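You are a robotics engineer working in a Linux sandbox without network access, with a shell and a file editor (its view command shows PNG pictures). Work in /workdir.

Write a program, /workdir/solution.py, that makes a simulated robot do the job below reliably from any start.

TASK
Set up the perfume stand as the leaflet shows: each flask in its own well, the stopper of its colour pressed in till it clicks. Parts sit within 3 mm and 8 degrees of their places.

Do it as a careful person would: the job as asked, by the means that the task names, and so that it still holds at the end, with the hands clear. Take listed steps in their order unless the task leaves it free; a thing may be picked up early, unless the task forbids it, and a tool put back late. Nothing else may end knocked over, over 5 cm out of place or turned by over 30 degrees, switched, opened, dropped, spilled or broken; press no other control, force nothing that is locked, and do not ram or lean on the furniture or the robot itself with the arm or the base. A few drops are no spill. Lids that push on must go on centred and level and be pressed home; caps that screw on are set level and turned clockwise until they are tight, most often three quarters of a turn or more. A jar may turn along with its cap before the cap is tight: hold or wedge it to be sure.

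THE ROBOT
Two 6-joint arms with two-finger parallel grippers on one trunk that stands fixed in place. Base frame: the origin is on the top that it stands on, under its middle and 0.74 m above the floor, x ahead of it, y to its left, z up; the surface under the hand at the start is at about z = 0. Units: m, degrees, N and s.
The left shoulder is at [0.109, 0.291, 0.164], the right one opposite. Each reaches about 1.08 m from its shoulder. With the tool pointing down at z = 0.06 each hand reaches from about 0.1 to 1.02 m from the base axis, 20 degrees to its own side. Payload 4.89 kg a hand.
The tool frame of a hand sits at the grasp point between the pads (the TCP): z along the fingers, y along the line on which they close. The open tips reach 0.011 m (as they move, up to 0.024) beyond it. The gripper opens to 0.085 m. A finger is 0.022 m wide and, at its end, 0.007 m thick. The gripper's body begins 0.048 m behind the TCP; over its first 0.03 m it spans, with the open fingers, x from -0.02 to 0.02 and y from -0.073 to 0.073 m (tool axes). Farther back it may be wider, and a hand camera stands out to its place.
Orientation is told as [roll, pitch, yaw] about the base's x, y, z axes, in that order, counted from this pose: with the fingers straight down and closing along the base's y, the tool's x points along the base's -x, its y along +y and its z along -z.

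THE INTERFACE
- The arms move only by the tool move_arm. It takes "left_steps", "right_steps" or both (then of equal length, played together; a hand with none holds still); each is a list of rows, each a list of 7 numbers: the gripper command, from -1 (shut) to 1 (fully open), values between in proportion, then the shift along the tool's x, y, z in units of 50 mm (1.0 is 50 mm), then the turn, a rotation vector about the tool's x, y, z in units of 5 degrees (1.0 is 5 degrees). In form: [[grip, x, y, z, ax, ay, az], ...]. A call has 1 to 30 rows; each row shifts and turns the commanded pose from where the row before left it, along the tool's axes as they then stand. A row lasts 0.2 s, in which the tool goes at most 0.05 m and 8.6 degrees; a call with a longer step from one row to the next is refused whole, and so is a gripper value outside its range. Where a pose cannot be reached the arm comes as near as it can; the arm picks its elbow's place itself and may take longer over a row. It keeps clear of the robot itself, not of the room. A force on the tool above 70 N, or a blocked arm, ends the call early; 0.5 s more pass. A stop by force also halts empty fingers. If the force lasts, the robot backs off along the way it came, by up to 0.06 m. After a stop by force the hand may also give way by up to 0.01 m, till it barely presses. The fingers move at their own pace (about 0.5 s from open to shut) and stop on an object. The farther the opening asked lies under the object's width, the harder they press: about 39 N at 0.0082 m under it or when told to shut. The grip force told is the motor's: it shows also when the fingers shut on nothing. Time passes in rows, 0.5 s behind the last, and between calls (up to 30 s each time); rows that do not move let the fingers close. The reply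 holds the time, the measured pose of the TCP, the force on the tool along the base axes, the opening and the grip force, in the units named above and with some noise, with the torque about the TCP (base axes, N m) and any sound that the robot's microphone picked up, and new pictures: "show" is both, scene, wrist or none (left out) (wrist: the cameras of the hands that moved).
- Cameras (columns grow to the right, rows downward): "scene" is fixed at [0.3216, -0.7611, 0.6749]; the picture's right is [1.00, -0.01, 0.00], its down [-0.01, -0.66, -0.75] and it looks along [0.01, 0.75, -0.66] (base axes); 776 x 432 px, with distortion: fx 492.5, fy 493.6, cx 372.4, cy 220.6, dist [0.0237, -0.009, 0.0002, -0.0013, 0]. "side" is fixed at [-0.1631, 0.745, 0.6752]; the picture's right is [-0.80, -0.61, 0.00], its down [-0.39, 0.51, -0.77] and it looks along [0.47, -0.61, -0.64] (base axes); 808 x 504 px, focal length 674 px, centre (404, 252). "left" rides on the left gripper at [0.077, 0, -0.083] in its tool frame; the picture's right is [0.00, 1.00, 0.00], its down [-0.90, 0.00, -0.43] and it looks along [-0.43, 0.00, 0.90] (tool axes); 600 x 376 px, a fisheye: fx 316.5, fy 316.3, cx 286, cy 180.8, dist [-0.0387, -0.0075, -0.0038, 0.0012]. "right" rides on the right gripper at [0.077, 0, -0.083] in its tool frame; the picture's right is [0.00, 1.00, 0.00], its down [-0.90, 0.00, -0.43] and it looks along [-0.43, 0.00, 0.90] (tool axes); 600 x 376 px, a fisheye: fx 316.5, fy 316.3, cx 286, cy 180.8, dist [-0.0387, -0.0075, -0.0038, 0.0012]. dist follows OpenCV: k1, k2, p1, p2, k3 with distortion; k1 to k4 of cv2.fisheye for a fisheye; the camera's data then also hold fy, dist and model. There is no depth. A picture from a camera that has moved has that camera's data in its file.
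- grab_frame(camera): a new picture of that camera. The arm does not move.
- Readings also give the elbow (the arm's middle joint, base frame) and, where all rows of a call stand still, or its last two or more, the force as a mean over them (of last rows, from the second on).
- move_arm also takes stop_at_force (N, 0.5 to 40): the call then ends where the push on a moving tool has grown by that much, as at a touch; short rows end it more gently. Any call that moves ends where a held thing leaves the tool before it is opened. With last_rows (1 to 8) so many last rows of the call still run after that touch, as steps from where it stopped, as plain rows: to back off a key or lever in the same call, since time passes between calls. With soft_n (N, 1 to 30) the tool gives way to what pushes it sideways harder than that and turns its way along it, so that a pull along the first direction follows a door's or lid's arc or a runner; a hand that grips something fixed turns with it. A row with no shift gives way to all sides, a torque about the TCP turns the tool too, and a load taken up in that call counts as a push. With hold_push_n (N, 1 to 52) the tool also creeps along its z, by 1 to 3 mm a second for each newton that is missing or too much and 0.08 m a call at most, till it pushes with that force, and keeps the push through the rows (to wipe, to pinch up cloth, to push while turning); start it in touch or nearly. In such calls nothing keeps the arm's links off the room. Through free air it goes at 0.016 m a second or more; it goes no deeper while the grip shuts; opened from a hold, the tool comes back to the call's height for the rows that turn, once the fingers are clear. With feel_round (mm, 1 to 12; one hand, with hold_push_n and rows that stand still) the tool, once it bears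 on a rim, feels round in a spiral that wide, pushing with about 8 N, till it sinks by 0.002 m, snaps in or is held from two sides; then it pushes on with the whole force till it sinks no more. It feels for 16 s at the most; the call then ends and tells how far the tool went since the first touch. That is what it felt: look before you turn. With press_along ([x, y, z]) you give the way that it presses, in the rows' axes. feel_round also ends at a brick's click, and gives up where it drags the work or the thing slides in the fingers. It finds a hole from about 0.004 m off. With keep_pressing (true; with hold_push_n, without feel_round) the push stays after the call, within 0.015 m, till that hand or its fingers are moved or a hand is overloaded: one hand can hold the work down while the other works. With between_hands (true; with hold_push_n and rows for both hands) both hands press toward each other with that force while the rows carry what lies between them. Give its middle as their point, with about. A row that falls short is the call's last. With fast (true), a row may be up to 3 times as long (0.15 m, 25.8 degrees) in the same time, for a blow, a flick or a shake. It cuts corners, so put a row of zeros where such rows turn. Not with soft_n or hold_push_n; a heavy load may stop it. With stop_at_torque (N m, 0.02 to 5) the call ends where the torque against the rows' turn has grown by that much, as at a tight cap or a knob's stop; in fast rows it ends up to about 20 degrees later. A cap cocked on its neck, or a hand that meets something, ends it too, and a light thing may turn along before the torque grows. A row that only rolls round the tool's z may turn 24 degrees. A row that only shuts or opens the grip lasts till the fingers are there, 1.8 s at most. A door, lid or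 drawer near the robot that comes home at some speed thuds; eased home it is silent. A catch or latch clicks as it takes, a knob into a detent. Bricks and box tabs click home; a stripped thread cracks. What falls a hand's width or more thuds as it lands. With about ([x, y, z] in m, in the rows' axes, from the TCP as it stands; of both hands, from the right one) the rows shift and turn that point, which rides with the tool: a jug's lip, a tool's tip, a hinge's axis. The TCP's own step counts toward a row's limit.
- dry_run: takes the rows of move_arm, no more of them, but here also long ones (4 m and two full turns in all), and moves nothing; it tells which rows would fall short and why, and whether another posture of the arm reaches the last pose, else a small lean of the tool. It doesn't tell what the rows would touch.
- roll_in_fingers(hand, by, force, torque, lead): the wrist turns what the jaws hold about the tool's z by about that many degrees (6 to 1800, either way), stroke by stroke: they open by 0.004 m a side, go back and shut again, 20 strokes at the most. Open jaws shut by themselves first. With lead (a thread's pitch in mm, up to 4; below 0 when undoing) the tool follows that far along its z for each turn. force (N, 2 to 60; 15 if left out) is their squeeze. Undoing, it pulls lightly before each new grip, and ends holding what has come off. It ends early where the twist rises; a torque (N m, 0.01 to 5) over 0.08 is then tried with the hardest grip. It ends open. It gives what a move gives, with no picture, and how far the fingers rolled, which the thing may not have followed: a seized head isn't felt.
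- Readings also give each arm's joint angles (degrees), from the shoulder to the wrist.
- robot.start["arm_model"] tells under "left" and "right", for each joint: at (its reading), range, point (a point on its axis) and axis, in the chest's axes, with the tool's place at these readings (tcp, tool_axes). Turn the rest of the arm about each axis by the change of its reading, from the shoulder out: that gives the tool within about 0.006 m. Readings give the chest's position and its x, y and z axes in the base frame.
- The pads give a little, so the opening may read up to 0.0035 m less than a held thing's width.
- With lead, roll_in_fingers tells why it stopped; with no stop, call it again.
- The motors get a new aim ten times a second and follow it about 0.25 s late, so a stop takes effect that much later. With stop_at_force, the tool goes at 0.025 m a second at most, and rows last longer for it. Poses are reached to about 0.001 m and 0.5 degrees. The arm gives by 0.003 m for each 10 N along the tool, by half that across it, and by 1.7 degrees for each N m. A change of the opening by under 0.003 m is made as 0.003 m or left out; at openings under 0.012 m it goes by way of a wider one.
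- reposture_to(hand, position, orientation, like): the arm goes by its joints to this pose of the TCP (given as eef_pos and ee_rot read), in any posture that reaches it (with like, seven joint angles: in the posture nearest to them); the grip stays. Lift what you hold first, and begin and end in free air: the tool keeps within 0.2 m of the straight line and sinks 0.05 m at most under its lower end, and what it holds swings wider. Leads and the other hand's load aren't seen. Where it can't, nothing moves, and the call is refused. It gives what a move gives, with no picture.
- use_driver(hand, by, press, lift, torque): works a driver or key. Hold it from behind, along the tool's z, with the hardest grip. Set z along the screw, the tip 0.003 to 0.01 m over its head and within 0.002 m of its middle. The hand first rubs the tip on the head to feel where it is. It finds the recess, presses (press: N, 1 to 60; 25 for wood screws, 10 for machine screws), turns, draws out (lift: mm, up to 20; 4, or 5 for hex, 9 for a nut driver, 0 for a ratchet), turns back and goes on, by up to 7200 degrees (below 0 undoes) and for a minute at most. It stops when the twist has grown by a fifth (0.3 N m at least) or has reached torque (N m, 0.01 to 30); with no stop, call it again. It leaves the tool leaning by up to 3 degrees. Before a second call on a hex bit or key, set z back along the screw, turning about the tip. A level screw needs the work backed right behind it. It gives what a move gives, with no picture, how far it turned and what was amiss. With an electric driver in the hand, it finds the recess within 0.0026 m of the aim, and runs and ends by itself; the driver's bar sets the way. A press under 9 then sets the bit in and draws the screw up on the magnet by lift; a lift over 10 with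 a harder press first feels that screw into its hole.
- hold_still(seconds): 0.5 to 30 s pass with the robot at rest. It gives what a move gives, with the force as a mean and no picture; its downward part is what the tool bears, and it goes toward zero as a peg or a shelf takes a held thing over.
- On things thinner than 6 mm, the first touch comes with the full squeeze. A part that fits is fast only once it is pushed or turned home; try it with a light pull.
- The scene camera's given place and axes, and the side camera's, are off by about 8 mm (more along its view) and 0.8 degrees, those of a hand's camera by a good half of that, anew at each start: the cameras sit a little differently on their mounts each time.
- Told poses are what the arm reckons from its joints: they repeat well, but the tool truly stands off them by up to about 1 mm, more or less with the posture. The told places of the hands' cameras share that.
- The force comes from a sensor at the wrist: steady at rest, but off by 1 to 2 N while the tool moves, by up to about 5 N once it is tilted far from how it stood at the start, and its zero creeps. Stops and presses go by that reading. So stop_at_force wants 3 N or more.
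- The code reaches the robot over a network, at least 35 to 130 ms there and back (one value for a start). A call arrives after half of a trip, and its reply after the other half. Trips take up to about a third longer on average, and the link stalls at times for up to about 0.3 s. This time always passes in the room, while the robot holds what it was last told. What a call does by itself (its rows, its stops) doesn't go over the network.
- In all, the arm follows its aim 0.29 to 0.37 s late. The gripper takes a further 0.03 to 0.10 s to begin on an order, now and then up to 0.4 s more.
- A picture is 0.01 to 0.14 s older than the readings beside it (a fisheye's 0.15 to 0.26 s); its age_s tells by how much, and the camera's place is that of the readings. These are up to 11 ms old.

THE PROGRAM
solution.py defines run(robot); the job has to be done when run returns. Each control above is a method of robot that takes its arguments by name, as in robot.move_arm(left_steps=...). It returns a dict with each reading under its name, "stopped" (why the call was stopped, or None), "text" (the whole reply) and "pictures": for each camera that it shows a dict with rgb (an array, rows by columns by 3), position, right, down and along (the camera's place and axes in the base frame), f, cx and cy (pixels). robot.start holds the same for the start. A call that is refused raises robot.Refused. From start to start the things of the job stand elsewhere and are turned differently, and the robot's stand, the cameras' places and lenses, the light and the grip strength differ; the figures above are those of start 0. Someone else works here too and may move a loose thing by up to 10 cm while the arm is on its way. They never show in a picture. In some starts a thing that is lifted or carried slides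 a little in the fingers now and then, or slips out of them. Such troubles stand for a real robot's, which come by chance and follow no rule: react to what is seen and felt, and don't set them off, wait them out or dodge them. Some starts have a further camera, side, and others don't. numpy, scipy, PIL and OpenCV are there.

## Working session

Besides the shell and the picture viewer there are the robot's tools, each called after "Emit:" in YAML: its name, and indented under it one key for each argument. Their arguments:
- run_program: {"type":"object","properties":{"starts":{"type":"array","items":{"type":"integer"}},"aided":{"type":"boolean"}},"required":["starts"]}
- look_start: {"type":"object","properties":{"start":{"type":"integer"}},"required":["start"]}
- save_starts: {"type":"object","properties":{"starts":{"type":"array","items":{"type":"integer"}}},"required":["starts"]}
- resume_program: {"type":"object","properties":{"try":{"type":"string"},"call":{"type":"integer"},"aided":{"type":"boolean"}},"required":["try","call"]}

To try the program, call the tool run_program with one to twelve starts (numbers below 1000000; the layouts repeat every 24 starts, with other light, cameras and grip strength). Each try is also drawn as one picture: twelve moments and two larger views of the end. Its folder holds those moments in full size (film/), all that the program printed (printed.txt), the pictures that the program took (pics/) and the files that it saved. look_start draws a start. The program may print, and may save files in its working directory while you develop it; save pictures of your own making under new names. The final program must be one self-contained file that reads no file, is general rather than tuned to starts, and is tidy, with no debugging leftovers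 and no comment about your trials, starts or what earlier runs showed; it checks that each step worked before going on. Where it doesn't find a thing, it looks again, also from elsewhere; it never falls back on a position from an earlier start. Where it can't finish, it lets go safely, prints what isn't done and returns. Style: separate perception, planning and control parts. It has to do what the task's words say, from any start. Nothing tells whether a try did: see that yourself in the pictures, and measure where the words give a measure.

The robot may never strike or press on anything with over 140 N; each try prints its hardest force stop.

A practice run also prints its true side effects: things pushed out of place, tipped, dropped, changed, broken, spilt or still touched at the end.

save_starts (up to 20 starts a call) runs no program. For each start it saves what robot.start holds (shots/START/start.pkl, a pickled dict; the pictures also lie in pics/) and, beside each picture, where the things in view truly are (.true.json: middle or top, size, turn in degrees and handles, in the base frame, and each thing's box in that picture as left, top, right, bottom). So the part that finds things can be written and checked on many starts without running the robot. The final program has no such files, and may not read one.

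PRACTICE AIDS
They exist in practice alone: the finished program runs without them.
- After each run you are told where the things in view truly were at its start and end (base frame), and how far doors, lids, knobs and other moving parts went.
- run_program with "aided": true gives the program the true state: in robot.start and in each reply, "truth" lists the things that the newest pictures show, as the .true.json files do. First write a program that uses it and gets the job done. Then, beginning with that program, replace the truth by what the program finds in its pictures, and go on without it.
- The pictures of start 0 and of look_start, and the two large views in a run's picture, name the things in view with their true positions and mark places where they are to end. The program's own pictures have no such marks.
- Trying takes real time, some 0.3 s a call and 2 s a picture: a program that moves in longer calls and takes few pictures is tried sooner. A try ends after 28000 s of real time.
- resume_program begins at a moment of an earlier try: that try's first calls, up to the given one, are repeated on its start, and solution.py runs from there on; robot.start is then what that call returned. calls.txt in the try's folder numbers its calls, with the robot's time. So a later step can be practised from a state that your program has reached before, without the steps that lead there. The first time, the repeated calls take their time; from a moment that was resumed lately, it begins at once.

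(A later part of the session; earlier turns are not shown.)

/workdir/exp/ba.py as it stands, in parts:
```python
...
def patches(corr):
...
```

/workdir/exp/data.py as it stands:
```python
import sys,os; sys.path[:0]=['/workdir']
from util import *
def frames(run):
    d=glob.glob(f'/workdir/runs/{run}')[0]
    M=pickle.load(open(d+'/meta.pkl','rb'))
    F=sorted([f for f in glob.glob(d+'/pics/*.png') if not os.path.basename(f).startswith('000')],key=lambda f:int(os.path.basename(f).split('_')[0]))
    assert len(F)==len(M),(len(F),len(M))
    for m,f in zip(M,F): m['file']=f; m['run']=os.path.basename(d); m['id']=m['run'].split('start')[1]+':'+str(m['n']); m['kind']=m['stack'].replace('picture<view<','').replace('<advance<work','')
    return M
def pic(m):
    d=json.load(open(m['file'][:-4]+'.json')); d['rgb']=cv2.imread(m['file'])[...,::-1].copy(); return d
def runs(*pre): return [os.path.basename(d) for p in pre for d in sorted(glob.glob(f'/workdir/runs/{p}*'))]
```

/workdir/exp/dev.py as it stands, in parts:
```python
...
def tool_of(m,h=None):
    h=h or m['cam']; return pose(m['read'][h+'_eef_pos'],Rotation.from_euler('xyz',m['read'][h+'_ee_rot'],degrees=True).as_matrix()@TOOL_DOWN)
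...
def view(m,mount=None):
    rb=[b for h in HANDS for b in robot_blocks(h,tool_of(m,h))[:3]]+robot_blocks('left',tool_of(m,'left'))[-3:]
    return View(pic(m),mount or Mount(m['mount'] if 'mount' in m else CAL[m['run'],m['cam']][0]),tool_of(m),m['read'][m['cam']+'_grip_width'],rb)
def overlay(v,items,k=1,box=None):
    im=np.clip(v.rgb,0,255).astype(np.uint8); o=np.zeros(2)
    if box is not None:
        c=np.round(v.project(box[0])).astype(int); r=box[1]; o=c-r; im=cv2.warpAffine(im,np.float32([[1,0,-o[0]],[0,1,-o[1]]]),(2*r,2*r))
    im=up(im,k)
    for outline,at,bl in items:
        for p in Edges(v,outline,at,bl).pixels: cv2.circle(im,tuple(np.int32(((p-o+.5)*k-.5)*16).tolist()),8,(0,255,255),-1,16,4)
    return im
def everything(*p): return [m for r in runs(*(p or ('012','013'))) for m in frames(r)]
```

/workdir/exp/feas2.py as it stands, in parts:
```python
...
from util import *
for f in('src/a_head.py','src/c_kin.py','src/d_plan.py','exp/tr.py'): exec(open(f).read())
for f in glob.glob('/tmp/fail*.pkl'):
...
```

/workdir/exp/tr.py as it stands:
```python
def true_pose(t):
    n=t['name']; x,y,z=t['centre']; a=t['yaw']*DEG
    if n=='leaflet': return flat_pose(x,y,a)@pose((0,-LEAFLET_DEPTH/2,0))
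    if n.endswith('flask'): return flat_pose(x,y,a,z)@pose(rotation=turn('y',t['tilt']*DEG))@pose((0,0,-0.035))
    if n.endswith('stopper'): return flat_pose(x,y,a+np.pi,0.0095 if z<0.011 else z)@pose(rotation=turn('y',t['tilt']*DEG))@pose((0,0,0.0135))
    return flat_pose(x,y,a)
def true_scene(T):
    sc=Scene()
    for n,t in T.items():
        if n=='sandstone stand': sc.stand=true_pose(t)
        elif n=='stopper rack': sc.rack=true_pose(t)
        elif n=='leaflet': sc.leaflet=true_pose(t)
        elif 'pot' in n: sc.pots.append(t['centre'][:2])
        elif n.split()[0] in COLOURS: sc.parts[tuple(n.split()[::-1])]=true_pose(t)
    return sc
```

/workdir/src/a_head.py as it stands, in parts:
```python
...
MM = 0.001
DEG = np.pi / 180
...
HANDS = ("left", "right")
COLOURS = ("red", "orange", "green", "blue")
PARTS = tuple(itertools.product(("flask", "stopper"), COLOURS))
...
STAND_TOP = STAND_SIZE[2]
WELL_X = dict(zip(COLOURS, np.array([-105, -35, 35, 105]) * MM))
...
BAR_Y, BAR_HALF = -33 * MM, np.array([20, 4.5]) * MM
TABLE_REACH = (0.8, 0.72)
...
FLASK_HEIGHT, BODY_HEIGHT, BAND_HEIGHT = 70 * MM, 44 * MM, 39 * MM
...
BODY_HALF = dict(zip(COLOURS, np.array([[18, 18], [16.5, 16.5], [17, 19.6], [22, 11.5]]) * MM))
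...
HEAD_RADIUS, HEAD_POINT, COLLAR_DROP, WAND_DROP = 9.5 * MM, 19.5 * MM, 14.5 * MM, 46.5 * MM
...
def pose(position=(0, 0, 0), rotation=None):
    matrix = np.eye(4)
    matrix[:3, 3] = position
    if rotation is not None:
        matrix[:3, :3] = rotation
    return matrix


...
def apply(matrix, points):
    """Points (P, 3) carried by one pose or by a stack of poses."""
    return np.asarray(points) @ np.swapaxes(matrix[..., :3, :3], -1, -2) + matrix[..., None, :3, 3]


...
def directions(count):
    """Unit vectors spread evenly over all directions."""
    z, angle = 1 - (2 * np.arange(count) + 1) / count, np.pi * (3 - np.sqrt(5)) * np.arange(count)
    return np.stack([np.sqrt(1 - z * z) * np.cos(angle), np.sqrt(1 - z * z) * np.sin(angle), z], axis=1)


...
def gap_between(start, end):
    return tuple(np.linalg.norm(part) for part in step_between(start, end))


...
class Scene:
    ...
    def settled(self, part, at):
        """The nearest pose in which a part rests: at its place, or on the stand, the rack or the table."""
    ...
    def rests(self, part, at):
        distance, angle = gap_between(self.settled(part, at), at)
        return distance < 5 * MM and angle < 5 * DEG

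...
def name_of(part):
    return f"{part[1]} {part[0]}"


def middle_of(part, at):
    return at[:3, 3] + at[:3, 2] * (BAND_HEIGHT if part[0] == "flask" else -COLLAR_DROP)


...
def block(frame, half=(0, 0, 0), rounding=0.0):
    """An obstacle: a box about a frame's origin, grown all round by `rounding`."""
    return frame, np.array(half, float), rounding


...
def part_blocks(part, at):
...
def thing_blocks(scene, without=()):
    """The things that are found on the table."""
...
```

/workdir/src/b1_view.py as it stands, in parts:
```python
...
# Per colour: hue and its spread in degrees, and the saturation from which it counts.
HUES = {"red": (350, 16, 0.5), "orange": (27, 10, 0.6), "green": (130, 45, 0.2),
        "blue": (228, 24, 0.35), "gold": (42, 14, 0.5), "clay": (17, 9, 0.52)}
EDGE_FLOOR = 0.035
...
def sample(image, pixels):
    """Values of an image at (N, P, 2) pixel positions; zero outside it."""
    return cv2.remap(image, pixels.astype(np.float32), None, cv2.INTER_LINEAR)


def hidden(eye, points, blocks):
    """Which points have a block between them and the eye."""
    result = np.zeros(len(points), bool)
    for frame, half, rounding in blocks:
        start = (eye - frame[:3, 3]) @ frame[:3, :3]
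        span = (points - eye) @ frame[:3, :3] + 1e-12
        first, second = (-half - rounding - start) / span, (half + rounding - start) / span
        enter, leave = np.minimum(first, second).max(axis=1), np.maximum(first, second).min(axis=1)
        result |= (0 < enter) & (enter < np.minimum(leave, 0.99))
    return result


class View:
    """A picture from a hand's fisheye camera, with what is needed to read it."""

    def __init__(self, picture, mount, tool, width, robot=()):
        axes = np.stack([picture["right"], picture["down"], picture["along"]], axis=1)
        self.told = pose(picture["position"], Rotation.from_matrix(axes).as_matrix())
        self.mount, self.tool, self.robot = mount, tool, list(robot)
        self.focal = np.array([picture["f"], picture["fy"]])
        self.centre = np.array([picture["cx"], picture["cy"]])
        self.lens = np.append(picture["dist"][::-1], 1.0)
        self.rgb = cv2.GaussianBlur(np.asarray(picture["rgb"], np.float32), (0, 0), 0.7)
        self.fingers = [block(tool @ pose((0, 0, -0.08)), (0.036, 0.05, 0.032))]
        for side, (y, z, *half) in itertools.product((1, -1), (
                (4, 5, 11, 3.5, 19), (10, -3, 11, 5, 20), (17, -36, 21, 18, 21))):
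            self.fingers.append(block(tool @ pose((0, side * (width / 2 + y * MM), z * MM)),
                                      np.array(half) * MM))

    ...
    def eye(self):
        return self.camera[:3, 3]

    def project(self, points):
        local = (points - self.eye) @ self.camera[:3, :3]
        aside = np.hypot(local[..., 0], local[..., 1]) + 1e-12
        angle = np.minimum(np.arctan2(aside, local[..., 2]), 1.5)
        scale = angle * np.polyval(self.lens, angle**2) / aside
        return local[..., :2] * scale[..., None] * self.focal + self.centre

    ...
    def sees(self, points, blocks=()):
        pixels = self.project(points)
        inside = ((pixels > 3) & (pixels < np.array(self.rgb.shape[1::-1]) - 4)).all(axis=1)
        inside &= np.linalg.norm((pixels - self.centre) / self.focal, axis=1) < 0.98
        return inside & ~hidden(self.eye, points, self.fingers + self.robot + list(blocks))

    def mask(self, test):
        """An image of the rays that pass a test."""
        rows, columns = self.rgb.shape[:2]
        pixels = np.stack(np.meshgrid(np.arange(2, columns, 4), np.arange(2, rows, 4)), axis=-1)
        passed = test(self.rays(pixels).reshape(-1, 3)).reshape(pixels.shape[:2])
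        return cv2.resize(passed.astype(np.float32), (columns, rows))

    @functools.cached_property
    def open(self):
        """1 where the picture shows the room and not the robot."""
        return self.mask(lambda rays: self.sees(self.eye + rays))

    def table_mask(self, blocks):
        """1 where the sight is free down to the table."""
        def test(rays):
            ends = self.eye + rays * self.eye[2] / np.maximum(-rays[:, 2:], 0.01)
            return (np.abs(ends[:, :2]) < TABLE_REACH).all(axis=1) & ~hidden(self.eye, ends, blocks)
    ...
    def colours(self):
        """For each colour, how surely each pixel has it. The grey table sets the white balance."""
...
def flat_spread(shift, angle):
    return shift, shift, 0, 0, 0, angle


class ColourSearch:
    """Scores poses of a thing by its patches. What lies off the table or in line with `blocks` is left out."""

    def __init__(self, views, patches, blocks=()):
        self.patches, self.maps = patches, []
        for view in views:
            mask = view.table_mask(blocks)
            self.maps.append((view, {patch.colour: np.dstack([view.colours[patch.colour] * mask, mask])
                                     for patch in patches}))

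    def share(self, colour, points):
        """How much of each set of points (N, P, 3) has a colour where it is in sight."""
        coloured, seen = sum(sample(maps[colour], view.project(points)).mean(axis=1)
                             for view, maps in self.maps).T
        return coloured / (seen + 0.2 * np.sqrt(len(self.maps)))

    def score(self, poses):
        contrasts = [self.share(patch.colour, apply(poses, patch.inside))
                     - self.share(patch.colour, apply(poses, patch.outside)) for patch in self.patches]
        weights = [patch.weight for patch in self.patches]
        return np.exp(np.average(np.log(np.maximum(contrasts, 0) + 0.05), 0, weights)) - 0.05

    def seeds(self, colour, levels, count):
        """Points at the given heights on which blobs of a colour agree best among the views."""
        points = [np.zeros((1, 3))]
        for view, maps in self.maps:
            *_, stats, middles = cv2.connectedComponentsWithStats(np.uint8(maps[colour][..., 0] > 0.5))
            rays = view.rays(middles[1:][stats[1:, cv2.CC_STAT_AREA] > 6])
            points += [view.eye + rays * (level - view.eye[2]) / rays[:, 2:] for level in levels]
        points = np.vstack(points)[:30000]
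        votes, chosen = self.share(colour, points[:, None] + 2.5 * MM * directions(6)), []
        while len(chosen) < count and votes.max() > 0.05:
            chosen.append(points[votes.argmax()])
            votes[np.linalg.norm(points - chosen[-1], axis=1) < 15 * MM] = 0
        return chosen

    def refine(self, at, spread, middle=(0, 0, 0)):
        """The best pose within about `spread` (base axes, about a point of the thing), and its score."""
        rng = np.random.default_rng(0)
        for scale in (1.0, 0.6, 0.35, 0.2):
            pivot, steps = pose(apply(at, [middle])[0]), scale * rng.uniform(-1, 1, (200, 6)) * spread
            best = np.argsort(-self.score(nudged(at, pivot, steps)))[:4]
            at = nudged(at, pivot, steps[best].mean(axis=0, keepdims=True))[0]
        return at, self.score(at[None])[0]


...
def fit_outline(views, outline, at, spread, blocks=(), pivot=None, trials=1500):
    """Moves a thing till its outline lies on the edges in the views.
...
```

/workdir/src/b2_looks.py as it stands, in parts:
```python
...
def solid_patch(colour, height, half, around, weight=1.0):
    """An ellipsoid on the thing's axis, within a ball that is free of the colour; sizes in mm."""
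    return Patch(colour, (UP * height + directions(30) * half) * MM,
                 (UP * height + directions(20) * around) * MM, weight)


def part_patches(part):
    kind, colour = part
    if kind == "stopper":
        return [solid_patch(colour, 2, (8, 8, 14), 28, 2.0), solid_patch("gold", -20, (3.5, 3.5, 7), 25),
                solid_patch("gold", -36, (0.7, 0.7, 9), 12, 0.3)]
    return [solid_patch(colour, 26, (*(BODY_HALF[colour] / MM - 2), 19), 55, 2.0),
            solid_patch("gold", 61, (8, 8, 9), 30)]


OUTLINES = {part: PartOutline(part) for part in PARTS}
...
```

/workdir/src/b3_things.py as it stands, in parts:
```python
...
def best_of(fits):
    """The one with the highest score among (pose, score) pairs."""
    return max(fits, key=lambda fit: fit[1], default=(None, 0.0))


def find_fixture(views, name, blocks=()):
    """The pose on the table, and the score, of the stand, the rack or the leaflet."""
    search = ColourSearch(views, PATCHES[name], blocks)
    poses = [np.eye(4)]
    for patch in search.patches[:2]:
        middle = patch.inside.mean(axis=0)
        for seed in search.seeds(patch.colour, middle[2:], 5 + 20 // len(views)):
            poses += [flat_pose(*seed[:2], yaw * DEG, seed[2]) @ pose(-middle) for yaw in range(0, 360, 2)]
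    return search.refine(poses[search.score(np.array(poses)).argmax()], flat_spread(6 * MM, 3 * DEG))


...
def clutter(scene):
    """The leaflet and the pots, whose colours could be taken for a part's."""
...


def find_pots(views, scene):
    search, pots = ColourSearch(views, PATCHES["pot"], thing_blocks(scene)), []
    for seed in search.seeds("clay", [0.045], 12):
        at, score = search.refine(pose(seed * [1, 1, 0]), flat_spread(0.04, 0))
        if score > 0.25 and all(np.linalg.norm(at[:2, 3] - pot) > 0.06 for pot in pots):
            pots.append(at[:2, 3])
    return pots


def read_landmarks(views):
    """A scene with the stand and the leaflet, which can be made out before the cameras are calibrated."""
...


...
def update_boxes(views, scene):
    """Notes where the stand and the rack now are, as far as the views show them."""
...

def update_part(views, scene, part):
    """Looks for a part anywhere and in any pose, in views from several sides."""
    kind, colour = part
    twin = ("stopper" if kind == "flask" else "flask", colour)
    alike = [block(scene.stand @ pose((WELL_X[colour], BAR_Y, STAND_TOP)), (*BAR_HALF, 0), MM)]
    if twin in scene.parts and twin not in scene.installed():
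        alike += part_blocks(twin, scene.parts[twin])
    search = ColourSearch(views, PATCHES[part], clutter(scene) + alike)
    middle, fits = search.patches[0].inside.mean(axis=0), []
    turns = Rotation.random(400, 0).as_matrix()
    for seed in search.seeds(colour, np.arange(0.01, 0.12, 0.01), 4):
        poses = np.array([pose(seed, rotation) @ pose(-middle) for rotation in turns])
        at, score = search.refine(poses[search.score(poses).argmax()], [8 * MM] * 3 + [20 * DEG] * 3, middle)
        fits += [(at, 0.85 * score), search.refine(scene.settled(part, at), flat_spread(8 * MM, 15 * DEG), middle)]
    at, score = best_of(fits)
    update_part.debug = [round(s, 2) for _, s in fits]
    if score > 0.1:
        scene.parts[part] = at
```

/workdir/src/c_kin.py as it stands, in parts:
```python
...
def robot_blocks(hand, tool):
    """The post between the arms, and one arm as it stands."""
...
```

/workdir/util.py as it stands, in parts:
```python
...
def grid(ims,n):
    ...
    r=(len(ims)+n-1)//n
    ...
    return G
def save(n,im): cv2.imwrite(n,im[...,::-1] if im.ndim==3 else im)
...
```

View /workdir/v/a.png

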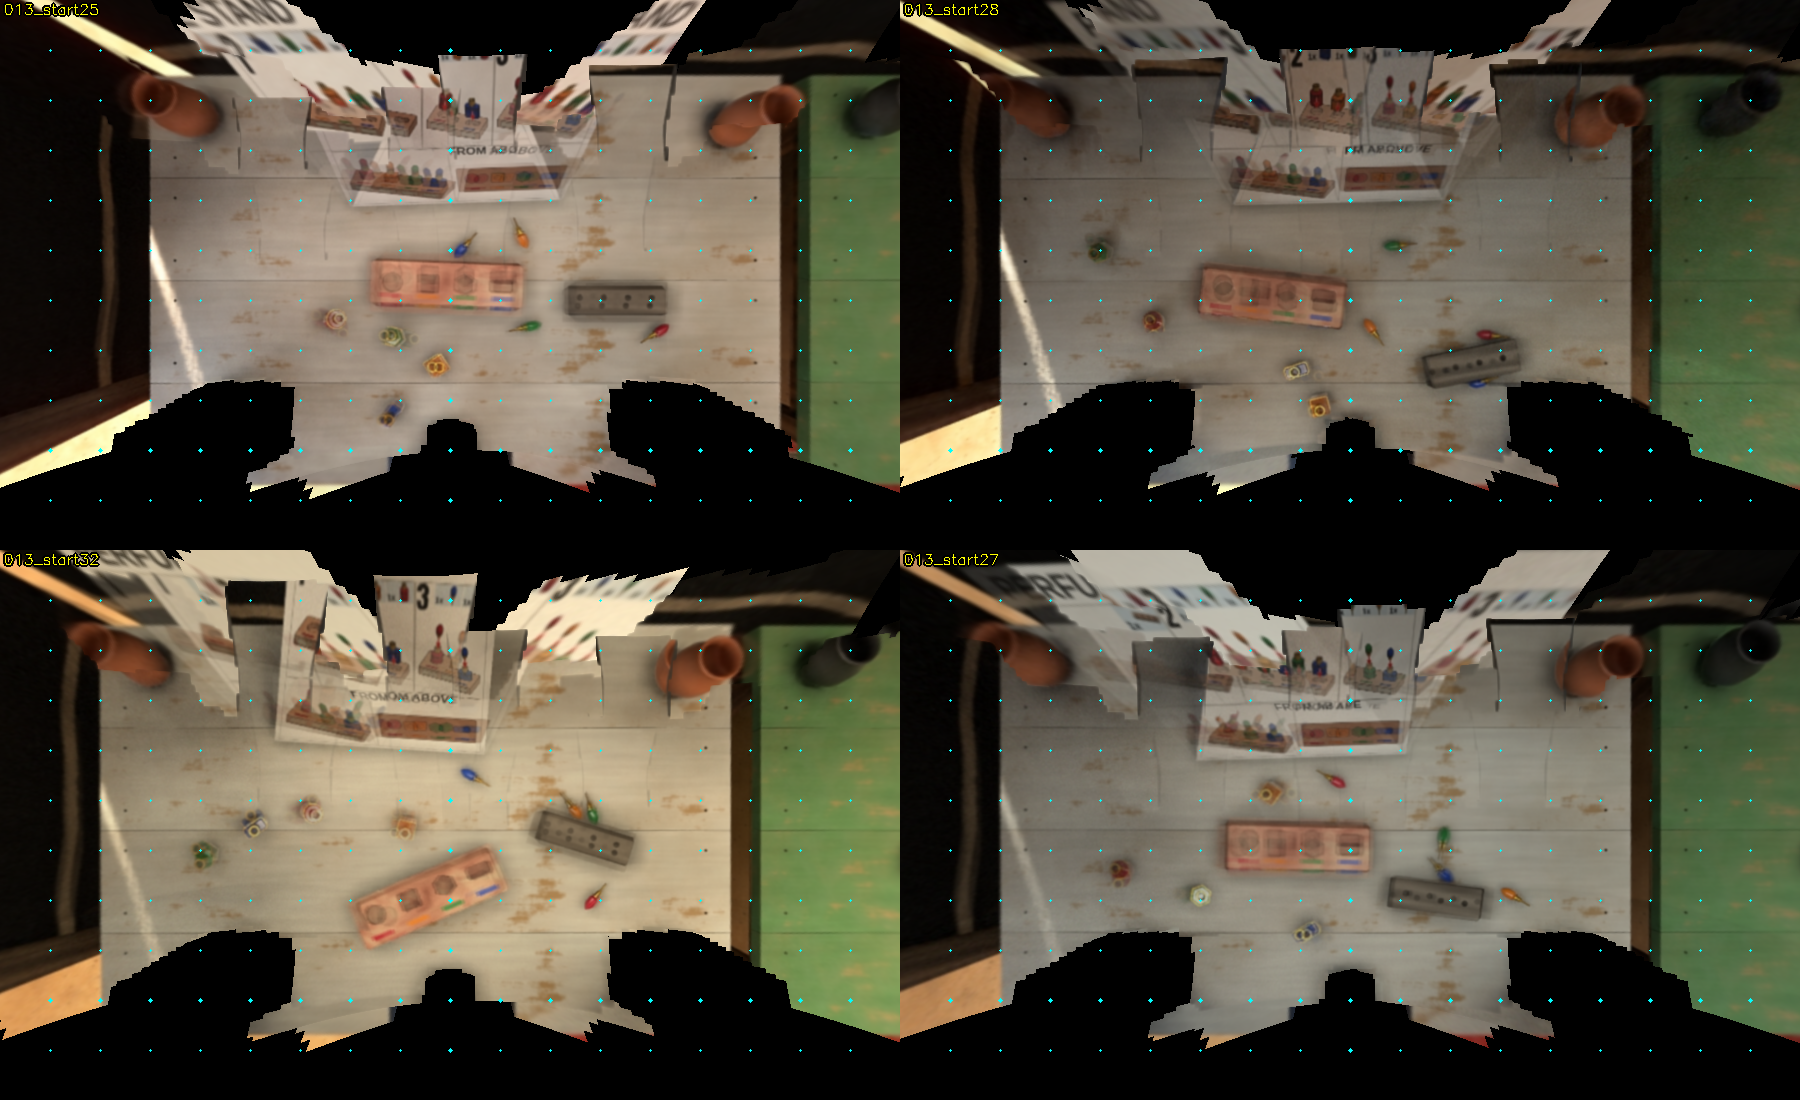

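```bash
cd /workdir; export OMP_NUM_THREADS=1; python - <<'E'
s=open('src/b1_view.py').read()
a=s.index('def hidden'); b=s.index('class View')
s=s[:a]+'''def free_sight(eye, points, blocks):
    """For each point, the share of the way from the eye to it that is free of the blocks."""
    shares = np.ones(len(points))
    for frame, half, rounding in blocks:
        start = (eye - frame[:3, 3]) @ frame[:3, :3]
        span = (points - eye) @ frame[:3, :3] + 1e-12
        first, second = (-half - rounding - start) / span, (half + rounding - start) / span
        enter, leave = np.minimum(first, second).max(axis=1), np.maximum(first, second).min(axis=1)
        shares = np.where((0 < enter) & (enter < np.minimum(leave, shares)), enter, shares)
    return shares


'''+s[b:]
s=s.replace("inside & ~hidden(self.eye, points, self.fingers + self.robot + list(blocks))","inside & (free_sight(self.eye, points, self.fingers + self.robot + list(blocks)) > 0.99)")
a=s.index('    def mask(self'); b=s.index('    @functools.cached_property\n    def colours')
s=s[:a]+'''    def image_of(self, value_of_rays):
        rows, columns = self.rgb.shape[:2]
        pixels = np.stack(np.meshgrid(np.arange(1.5, columns, 4), np.arange(1.5, rows, 4)), axis=-1)
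        values = value_of_rays(self.rays(pixels).reshape(-1, 3)).reshape(pixels.shape[:2])
        return cv2.resize(values.astype(np.float32), (columns, rows))

    @functools.cached_property
    def open(self):
        """1 where the picture shows the room and not the robot."""
        return self.image_of(lambda rays: self.sees(self.eye + rays))

    def depths(self, blocks, ignored):
        """How far each pixel sees down from the eye; 0 where it shows one of the `ignored` blocks."""
        def depth(rays):
            ends = self.eye + 2 * rays
            return (np.minimum(self.eye[2], -2 * rays[:, 2] * free_sight(self.eye, ends, blocks))
                    * (free_sight(self.eye, ends, ignored) == 1))

        return self.image_of(depth) * self.open

'''+s[b:]
a=s.index('class ColourSearch'); b=s.index('    def refine')
s=s[:a]+'''class ColourSearch:
    """Scores poses of a thing by its patches. `blocks` may hide it; `ignored` ones could pass for it."""

    def __init__(self, views, patches, blocks=(), ignored=()):
        self.patches = patches
        self.views = [(view, view.depths(blocks, ignored)) for view in views]

    def share(self, colour, points):
        """How much of each set of points (N, P, 3) has a colour where it is in sight."""
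        coloured, seen = 0.0, 0.2 * np.sqrt(len(self.views))
        for view, depths in self.views:
            pixels = view.project(points)
            in_sight = sample(depths, pixels) > np.maximum(0.95 * (view.eye[2] - points[..., 2]), 0.01)
            coloured += (sample(view.colours[colour], pixels) * in_sight).mean(axis=1)
            seen += in_sight.mean(axis=1)
        return coloured / seen

    def contrast(self, patch, poses):
        inside, outside = (self.share(patch.colour, apply(poses, points))
                           for points in (patch.inside, patch.outside))
        return np.maximum(inside - 2 * outside, 0)

    def score(self, poses):
        logs = [np.log(self.contrast(patch, poses) + 0.05) for patch in self.patches]
        return np.exp(np.average(logs, 0, [patch.weight for patch in self.patches])) - 0.05

    def seeds(self, patch, levels, count):
        """The likeliest places of a patch's middle, from the blobs of its colour, at the given heights."""
        points = [np.zeros((1, 3))]
        for view, depths in self.views:
            blobs = np.uint8((view.colours[patch.colour] > 0.5) & (depths > view.eye[2] / 2))
            *_, stats, middles = cv2.connectedComponentsWithStats(blobs)
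            rays = view.rays(middles[1:][stats[1:, cv2.CC_STAT_AREA] > 6])
            points += [view.eye + rays * (level - view.eye[2]) / rays[:, 2:] for level in levels]
        points = np.vstack(points)
        points = points[(np.abs(points[:, :2]) < TABLE_REACH).all(axis=1)][:30000]
        votes = (self.share(patch.colour, points[:, None] + 2.5 * MM * directions(6))
                 - 3 * self.share(patch.colour, points[:, None] + 0.1 * directions(12) * [1, 1, 0.1]))
        chosen = []
        while len(chosen) < count and votes.max() > 0.05:
            chosen.append(points[votes.argmax()])
            votes[np.linalg.norm(points - chosen[-1], axis=1) < 25 * MM] = 0
        return chosen

'''+s[b:]
open('src/b1_view.py','w').write(s)
s=open('src/b3_things.py').read()
s=s.replace("def find_fixture(views, name, blocks=()):","def find_fixture(views, name, ignored=()):").replace("ColourSearch(views, PATCHES[name], blocks)","ColourSearch(views, PATCHES[name], ignored=ignored)")
s=s.replace("search.seeds(patch.colour, middle[2:]","search.seeds(patch, middle[2:]").replace('PATCHES["pot"], thing_blocks(scene))','PATCHES["pot"], ignored=thing_blocks(scene))').replace('search.seeds("clay",','search.seeds(search.patches[0],')
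a=s.index('def update_part')
s=s[:a]+'''def part_search(views, scene, part):
    kind, colour = part
    twin = ("stopper" if kind == "flask" else "flask", colour)
    alike = [block(scene.stand @ pose((WELL_X[colour], BAR_Y, STAND_TOP)), (*BAR_HALF, 0), MM)]
    if twin in scene.parts:
        alike += part_blocks(twin, scene.parts[twin])
    return ColourSearch(views, PATCHES[part], thing_blocks(scene, [part]), clutter(scene) + alike)


def update_part(views, scene, part):
    """Looks for a part anywhere and in any pose, in views from several sides."""
    search, fits = part_search(views, scene, part), []
    middle = search.patches[0].inside.mean(axis=0)

    def best_near(poses, spread):
        return search.refine(poses[search.score(np.array(poses)).argmax()], spread, middle)

    for seed in search.seeds(search.patches[0], np.arange(0.01, 0.12, 0.01), 4):
        poses = [pose(seed, axes) @ pose(-middle) for axes in Rotation.random(200, 0).as_matrix()]
        free, free_score = best_near(poses, [8 * MM] * 3 + [20 * DEG] * 3)
        rest, score = best_near([scene.settled(part, at) for at in poses], flat_spread(8 * MM, 15 * DEG))
        fits.append((rest, score) if score > 0.75 * free_score else (free, max(score, free_score / 2)))
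    at, score = best_of(fits)
    update_part.debug = fits
    if score > 0.1:
        scene.parts[part] = at


'''
open('src/b3_things.py','w').write(s)
s=open('src/a_head.py').read()
s=s.replace("""    return at[:3, 3] + at[:3, 2] * (BAND_HEIGHT if part[0] == "flask" else -COLLAR_DROP)""","""    return at[:3, 3] + at[:3, 2] * (28 * MM if part[0] == "flask" else -3 * MM)""")
open('src/a_head.py','w').write(s)
E
cat > exp/p_scene.py <<'E'
exec(open('/workdir/exp/dev.py').read())
def one(r):
    M=frames(r); L=[m for m in M if m['kind'].endswith('prepare')]; T=true_scene(L[-1]['T']); t=time.time()
    V=[view(m) for m in L]; sc=read_landmarks(V); update_boxes(V,sc); sc.pots=find_pots(V,sc)
    o=r[9:]+f" {max(gap_between(getattr(sc,n),getattr(T,n))[0]*1000 for n in ('stand','rack','leaflet')):.1f} p{len(sc.pots)}"
    for p in PARTS[::-1]:
        update_part(V,sc,p); a=sc.parts.get(p); d=update_part.debug
        good=max([s for x,s in d if gap_between(x,T.parts[p])[0]<.04]+[0]); bad=max([s for x,s in d if gap_between(x,T.parts[p])[0]>=.04]+[0])
        o+=f" | {p[0][0]}{p[1][0]} {good*100:.0f}/{bad*100:.0f} "+('None' if a is None else f"{gap_between(a,T.parts[p])[0]*1000:.0f} {np.degrees(np.arccos(min(1,a[:3,2]@T.parts[p][:3,2]))):.0f}")
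    return o+f' {time.time()-t:.0f}s'
import multiprocessing as mp
for o in mp.Pool(2).imap(one,runs(*(sys.argv[1:] or ('012','013')))): print(o)
E
python exp/p_scene.py
```

```text
2 0.9 p2 | sb 45/21 2 8 | sg 41/14 0 2 | so 39/17 0 1 | sr 39/10 1 0 | fb 30/27 35 90 | fg 40/15 2 0 | fo 12/20 302 0 | fr 32/7 2 0 18s
6 1.6 p2 | sb 54/15 2 0 | sg 50/16 1 0 | so 32/21 3 93 | sr 48/18 1 1 | fb 35/0 1 0 | fg 37/13 0 0 | fo 50/10 2 0 | fr 19/11 8 0 19s
24 0.6 p2 | sb 43/14 1 1 | sg 41/15 1 2 | so 47/22 0 1 | sr 42/14 1 2 | fb 31/0 1 0 | fg 40/14 2 0 | fo 39/24 1 0 | fr 29/9 3 0 18s
25 0.6 p1 | sb 51/21 0 1 | sg 51/17 3 3 | so 46/18 1 1 | sr 36/16 2 9 | fb 29/24 2 0 | fg 32/0 1 0 | fo 47/22 1 0 | fr 28/9 1 0 17s
27 0.9 p2 | sb 39/16 24 96 | sg 49/17 2 1 | so 37/21 1 0 | sr 38/14 4 3 | fb 27/0 2 0 | fg 42/14 3 0 | fo 49/24 1 0 | fr 31/10 1 0 18s
28 1.2 p2 | sb 31/15 1 4 | sg 51/16 1 1 | so 42/21 1 0 | sr 43/13 2 1 | fb 23/5 4 0 | fg 36/0 4 0 | fo 45/22 0 0 | fr 25/12 1 0 18s
29 1.1 p2 | sb 58/13 0 1 | sg 54/14 2 1 | so 47/20 5 6 | sr 42/14 1 2 | fb 29/12 3 0 | fg 47/0 4 0 | fo 49/24 2 0 | fr 30/12 1 0 18s
31 1.8 p1 | sb 35/14 2 1 | sg 44/16 1 1 | so 41/22 1 0 | sr 38/19 2 1 | fb 35/0 2 0 | fg 43/10 1 0 | fo 53/22 1 0 | fr 29/12 3 0 18s
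32 0.7 p2 | sb 37/13 1 1 | sg 39/17 1 1 | so 29/19 2 2 | sr 38/15 3 1 | fb 34/0 1 0 | fg 45/0 0 0 | fo 50/22 1 0 | fr 30/6 1 0 18s
33 1.2 p2 | sb 49/22 2 0 | sg 55/13 1 0 | so 47/22 0 1 | sr 55/13 1 1 | fb 22/25 44 90 | fg 41/0 0 0 | fo 54/20 4 0 | fr 26/3 2 0 18s
34 1.3 p2 | sb 43/15 20 89 | sg 45/19 1 1 | so 30/19 6 114 | sr 48/14 1 1 | fb 31/13 2 0 | fg 49/1 3 0 | fo 55/19 1 0 | fr 24/7 3 0 18s
35 1.9 p2 | sb 51/14 1 2 | sg 48/13 0 0 | so 34/25 0 1 | sr 36/16 0 2 | fb 12/10 23 13 | fg 47/0 5 0 | fo 42/23 1 0 | fr 30/11 3 0 18s
36 1.0 p2 | sb 39/18 2 3 | sg 48/13 1 0 | so 30/20 1 1 | sr 41/11 1 1 | fb 12/19 48 90 | fg 36/0 1 0 | fo 49/21 3 0 | fr 26/15 1 0 17s
37 1.2 p2 | sb 40/13 4 4 | sg 37/23 2 3 | so 44/19 1 1 | sr 33/13 1 0 | fb 32/0 2 0 | fg 48/0 2 0 | fo 52/15 2 0 | fr 21/7 3 0 18s
```

```bash
cd /workdir; export OMP_NUM_THREADS=1; cat > /tmp/a.py <<'E'
exec(open('/workdir/exp/dev.py').read())
ims=[]
C=dict(red=(255,0,0),orange=(255,0,120),green=(0,255,0),blue=(0,80,255),gold=(0,255,255))
for r,p in (('013_start35',('flask','blue')),('013_start36',('flask','blue')),('012_start2',('flask','orange')),('013_start34',('stopper','blue'))):
    L=[m for m in frames(r) if m['kind'].endswith('prepare')]; at=true_pose(L[-1]['T'][name_of(p)]); c=middle_of(p,at)
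    V=[v for v in map(view,L) if v.sees(c[None])[0]][:10]; a=[];b=[]
    for v in V:
        a.append(overlay(v,[],3,(c,30))); v.rgb=sum(v.colours[c][...,None]*np.array(k) for c,k in C.items()); b.append(overlay(v,[],3,(c,30)))
    ims+=a+[0*a[0]]*(10-len(a))+b+[0*a[0]]*(10-len(a))
save('v/a.png',grid(ims,10))
E
python /tmp/a.py
```

```text
(no output)
```

View /workdir/v/a.png

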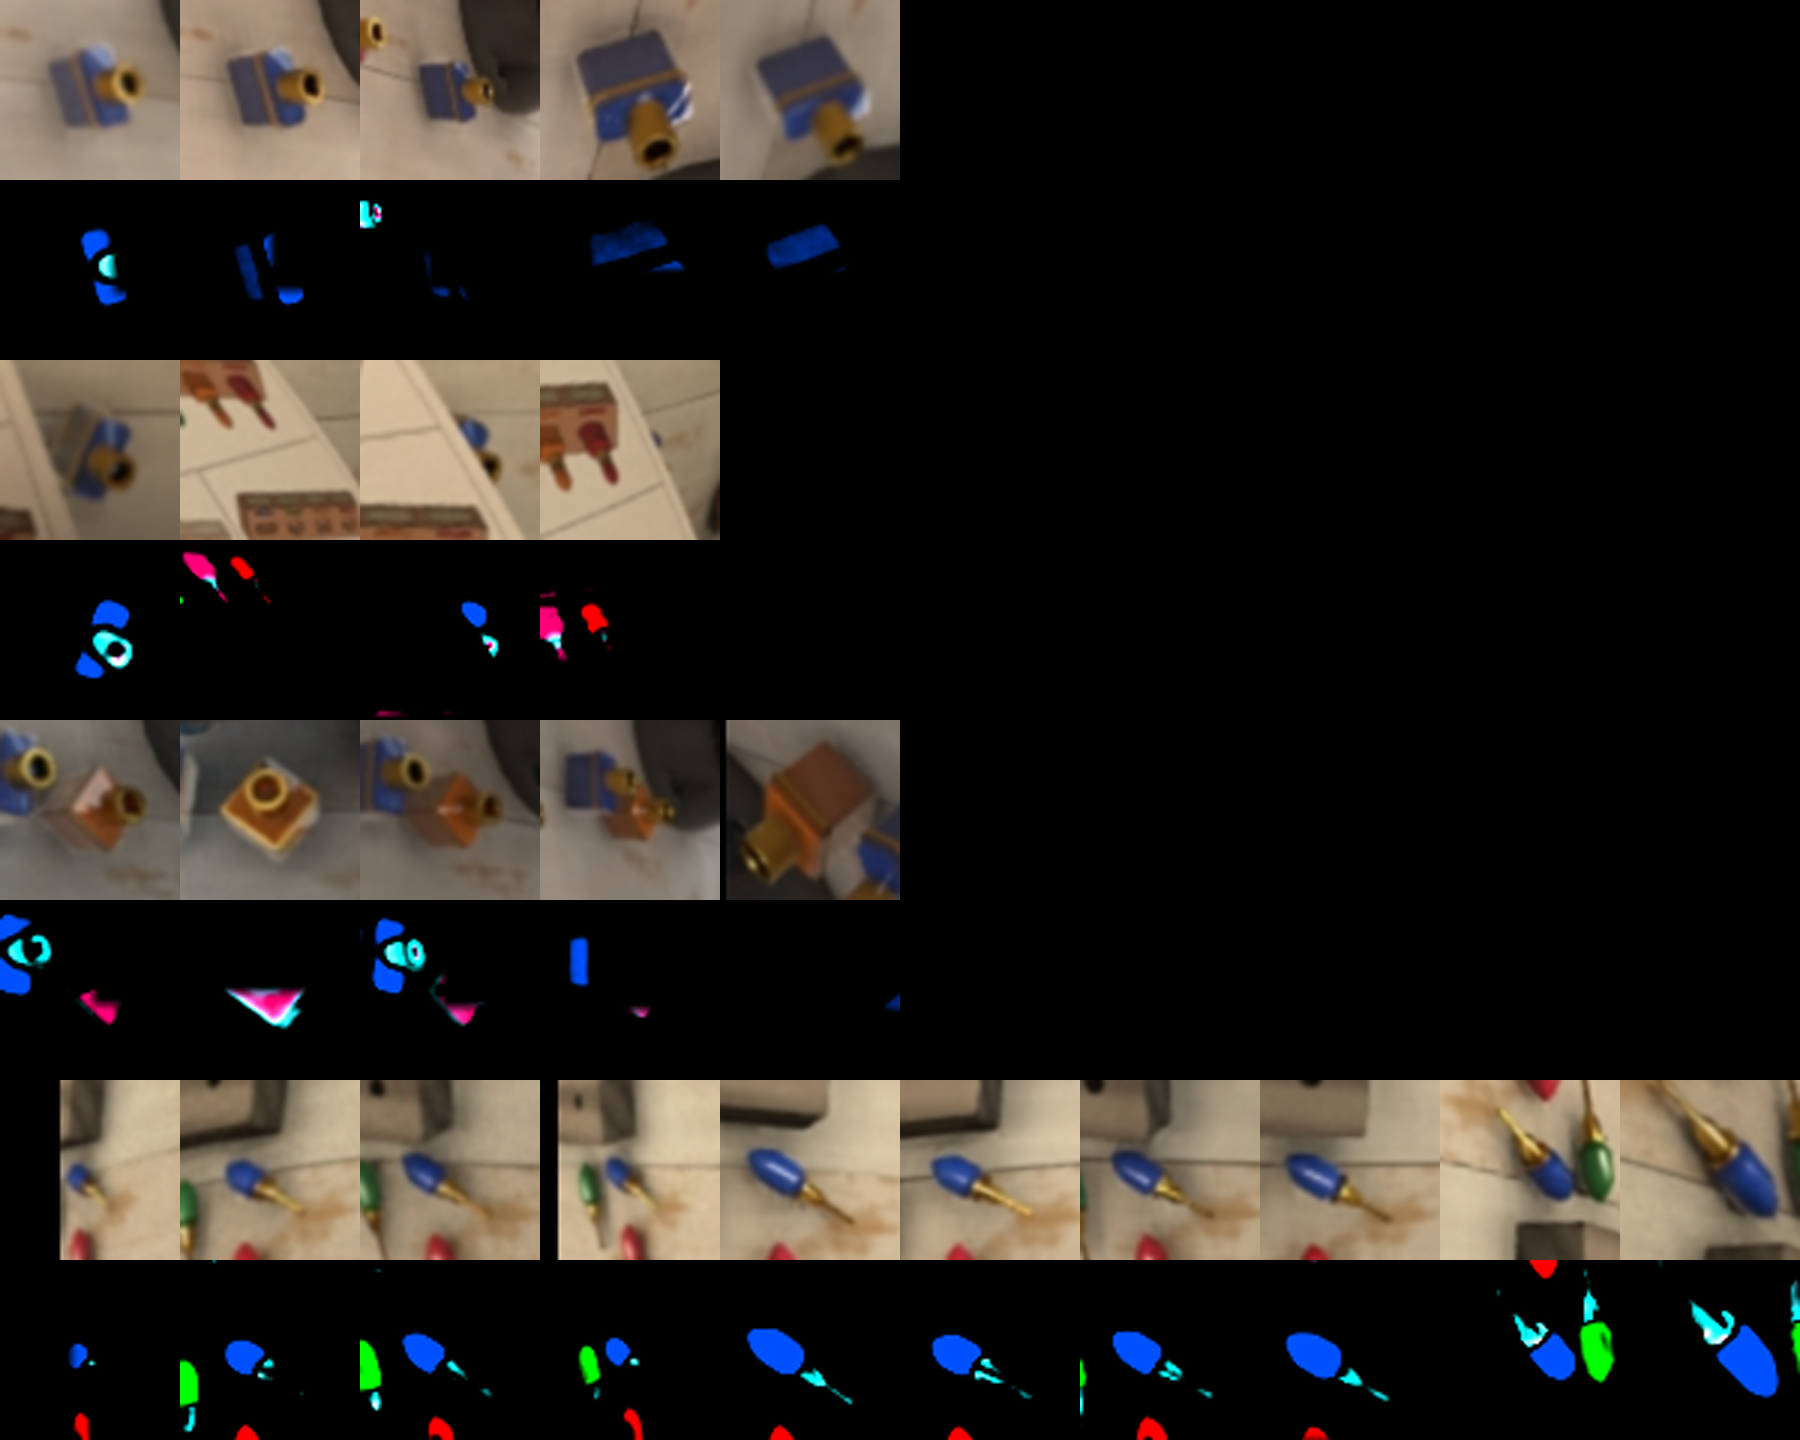

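```bash
cd /workdir; export OMP_NUM_THREADS=1; python - <<'E'
s=open('src/b1_view.py').read()
s=s.replace("tool, width, robot=()):","tool, width):").replace("self.mount, self.tool, self.robot = mount, tool, list(robot)","self.mount, self.tool = mount, tool").replace("self.fingers + self.robot + list","self.fingers + list")
s=s.replace('"blue": (228, 24, 0.35)','"blue": (230, 22, 0.3)').replace('"red": (350, 16, 0.5)','"red": (350, 16, 0.45)').replace('"gold": (42, 14, 0.5)','"gold": (43, 15, 0.45)')
open('src/b1_view.py','w').write(s)
s=open('src/b2_looks.py').read()
s=s.replace("solid_patch(colour, 26, (*(BODY_HALF[colour] / MM - 2), 19), 55, 2.0)","solid_patch(colour, 32, (*(BODY_HALF[colour] / MM - 2), 15), 58, 2.0)")
open('src/b2_looks.py','w').write(s)
s=open('src/b3_things.py').read()
a=s.index('def update_part')
s=s[:a]+'''def update_part(views, scene, part):
    """Looks for a part anywhere and in any pose, in views from several sides."""
    search, fits = part_search(views, scene, part), []
    middle = search.patches[0].inside.mean(axis=0)

    def best_near(point, resting):
        for scale in (1.0, 0.6):
            poses = [pose(point, axes) @ pose(-middle) for axes in Rotation.random(200, 0).as_matrix()]
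            poses = np.array([scene.settled(part, at) for at in poses[:100]] if resting else poses)
            spread = flat_spread(10 * MM, 20 * DEG) if resting else [10 * MM] * 3 + [20 * DEG] * 3
            at, score = search.refine(poses[search.score(poses).argmax()], scale * np.array(spread), middle)
            point = apply(at, [middle])[0]
        return at, score

    for seed in search.seeds(search.patches[0], np.arange(0.01, 0.12, 0.01), 4):
        (free, free_score), (rest, score) = best_near(seed, False), best_near(seed, True)
        likely = 0.75 if part[0] == "flask" and rest[2, 2] < 0.5 else 1.0
        fits.append((rest, likely * score) if score > 0.75 * free_score else (free, free_score / 2))
    at, score = best_of(fits)
    update_part.debug = fits
    if score > 0.1:
        scene.parts[part] = at


def fit_part(views, scene, part, at, shift, angle, trials=1500):
    """Fits a part's outline in the ways that it is free to move; gives the pose and the fit's quality."""
    spread = flat_spread(shift, angle)
    if not scene.rests(part, at):
        spread = [shift] * 3 + [angle] * 3 if len(views) > 1 else spread
    elif part[0] == "stopper" and at[2, 2] > 0.9:
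        spread = (MM, MM, shift, 0, 0, 0)
    return fit_outline(views, OUTLINES[part], at, spread, sight_blocks(scene, part), pose(middle_of(part, at)), trials)


def sight_blocks(scene, part):
    return thing_blocks(scene, [part])


E=0
'''.replace('E=0\n','')
open('src/b3_things.py','w').write(s)
s=open('exp/dev.py').read()
s=s.replace("    rb=[b for h in HANDS for b in robot_blocks(h,tool_of(m,h))[:3]]+robot_blocks('left',tool_of(m,'left'))[-3:]\n","").replace(",rb)",")")
open('exp/dev.py','w').write(s)
E
cat > /tmp/a.py <<'E'
exec(open('/workdir/exp/dev.py').read())
A=everything(); rng=np.random.default_rng(3); ims=[]
for c in COLOURS:
  for kind,k in (('flask','look<examine'),('flask','confirm<pick'),('stopper','look<examine'),('stopper','confirm<pick')):
    L=[m for m in A if m['kind']==k and m['part']==(kind,c) and m['T'][c+' '+kind]['centre'][2]<.04]; m=L[rng.integers(len(L))]; p=m['part']
    sc=true_scene(m['T']); v=view(m); t=time.time(); at,q=fit_part([v],sc,p,sc.parts[p],4*MM,6*DEG); print(m['id'],(at-sc.parts[p])[:3,3]*1000,round(gap_between(at,sc.parts[p])[1]/DEG,1),round(q,2),round(time.time()-t,2))
    r=45 if k[0]=='l' and kind=='flask' else 75
    ims.append(lab(overlay(v,[(OUTLINES[p],at,sight_blocks(sc,p))],225//r,(apply(at,[(0,0,.04 if kind=='flask' else -.0135)])[0],r)),m['id']+k[:6]))
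save('v/a.png',grid(ims,4))
E
python /tmp/a.py
```

```text
35:60 [-0.55  0.34  0.  ] 0.0 0.62 0.1
6:145 [ 0.61 -0.15  0.  ] 0.2 0.53 0.11
27:206 [0.18 0.03 0.  ] 0.7 0.41 0.06
27:214 [-0.85  0.38  0.  ] 0.3 0.42 0.07
24:58 [0.3  0.47 0.  ] 0.0 0.69 0.1
35:149 [-1.28  0.46  0.  ] 0.4 0.43 0.11
36:356 [-0.24 -1.97  0.  ] 1.8 0.36 0.06
32:368 [-3.02 -4.58  0.  ] 2.5 0.18 0.07
2:85 [-0.01  0.15  0.  ] 0.3 0.7 0.09
6:121 [ 0.42 -0.12 -0.  ] 0.8 0.48 0.11
31:316 [3.89 1.97 0.  ] 0.7 0.09 0.06
31:408 [3.74 1.88 0.  ] 0.3 0.08 0.06
32:113 [ 1.1  -0.68  0.  ] 1.5 0.52 0.09
29:64 [-0.95  0.05  0.  ] 0.4 0.5 0.1
27:311 [-0.1  3.4  0. ] 0.3 0.15 0.06
24:461 [ 3.47 -1.34  0.  ] 1.1 0.09 0.07
```

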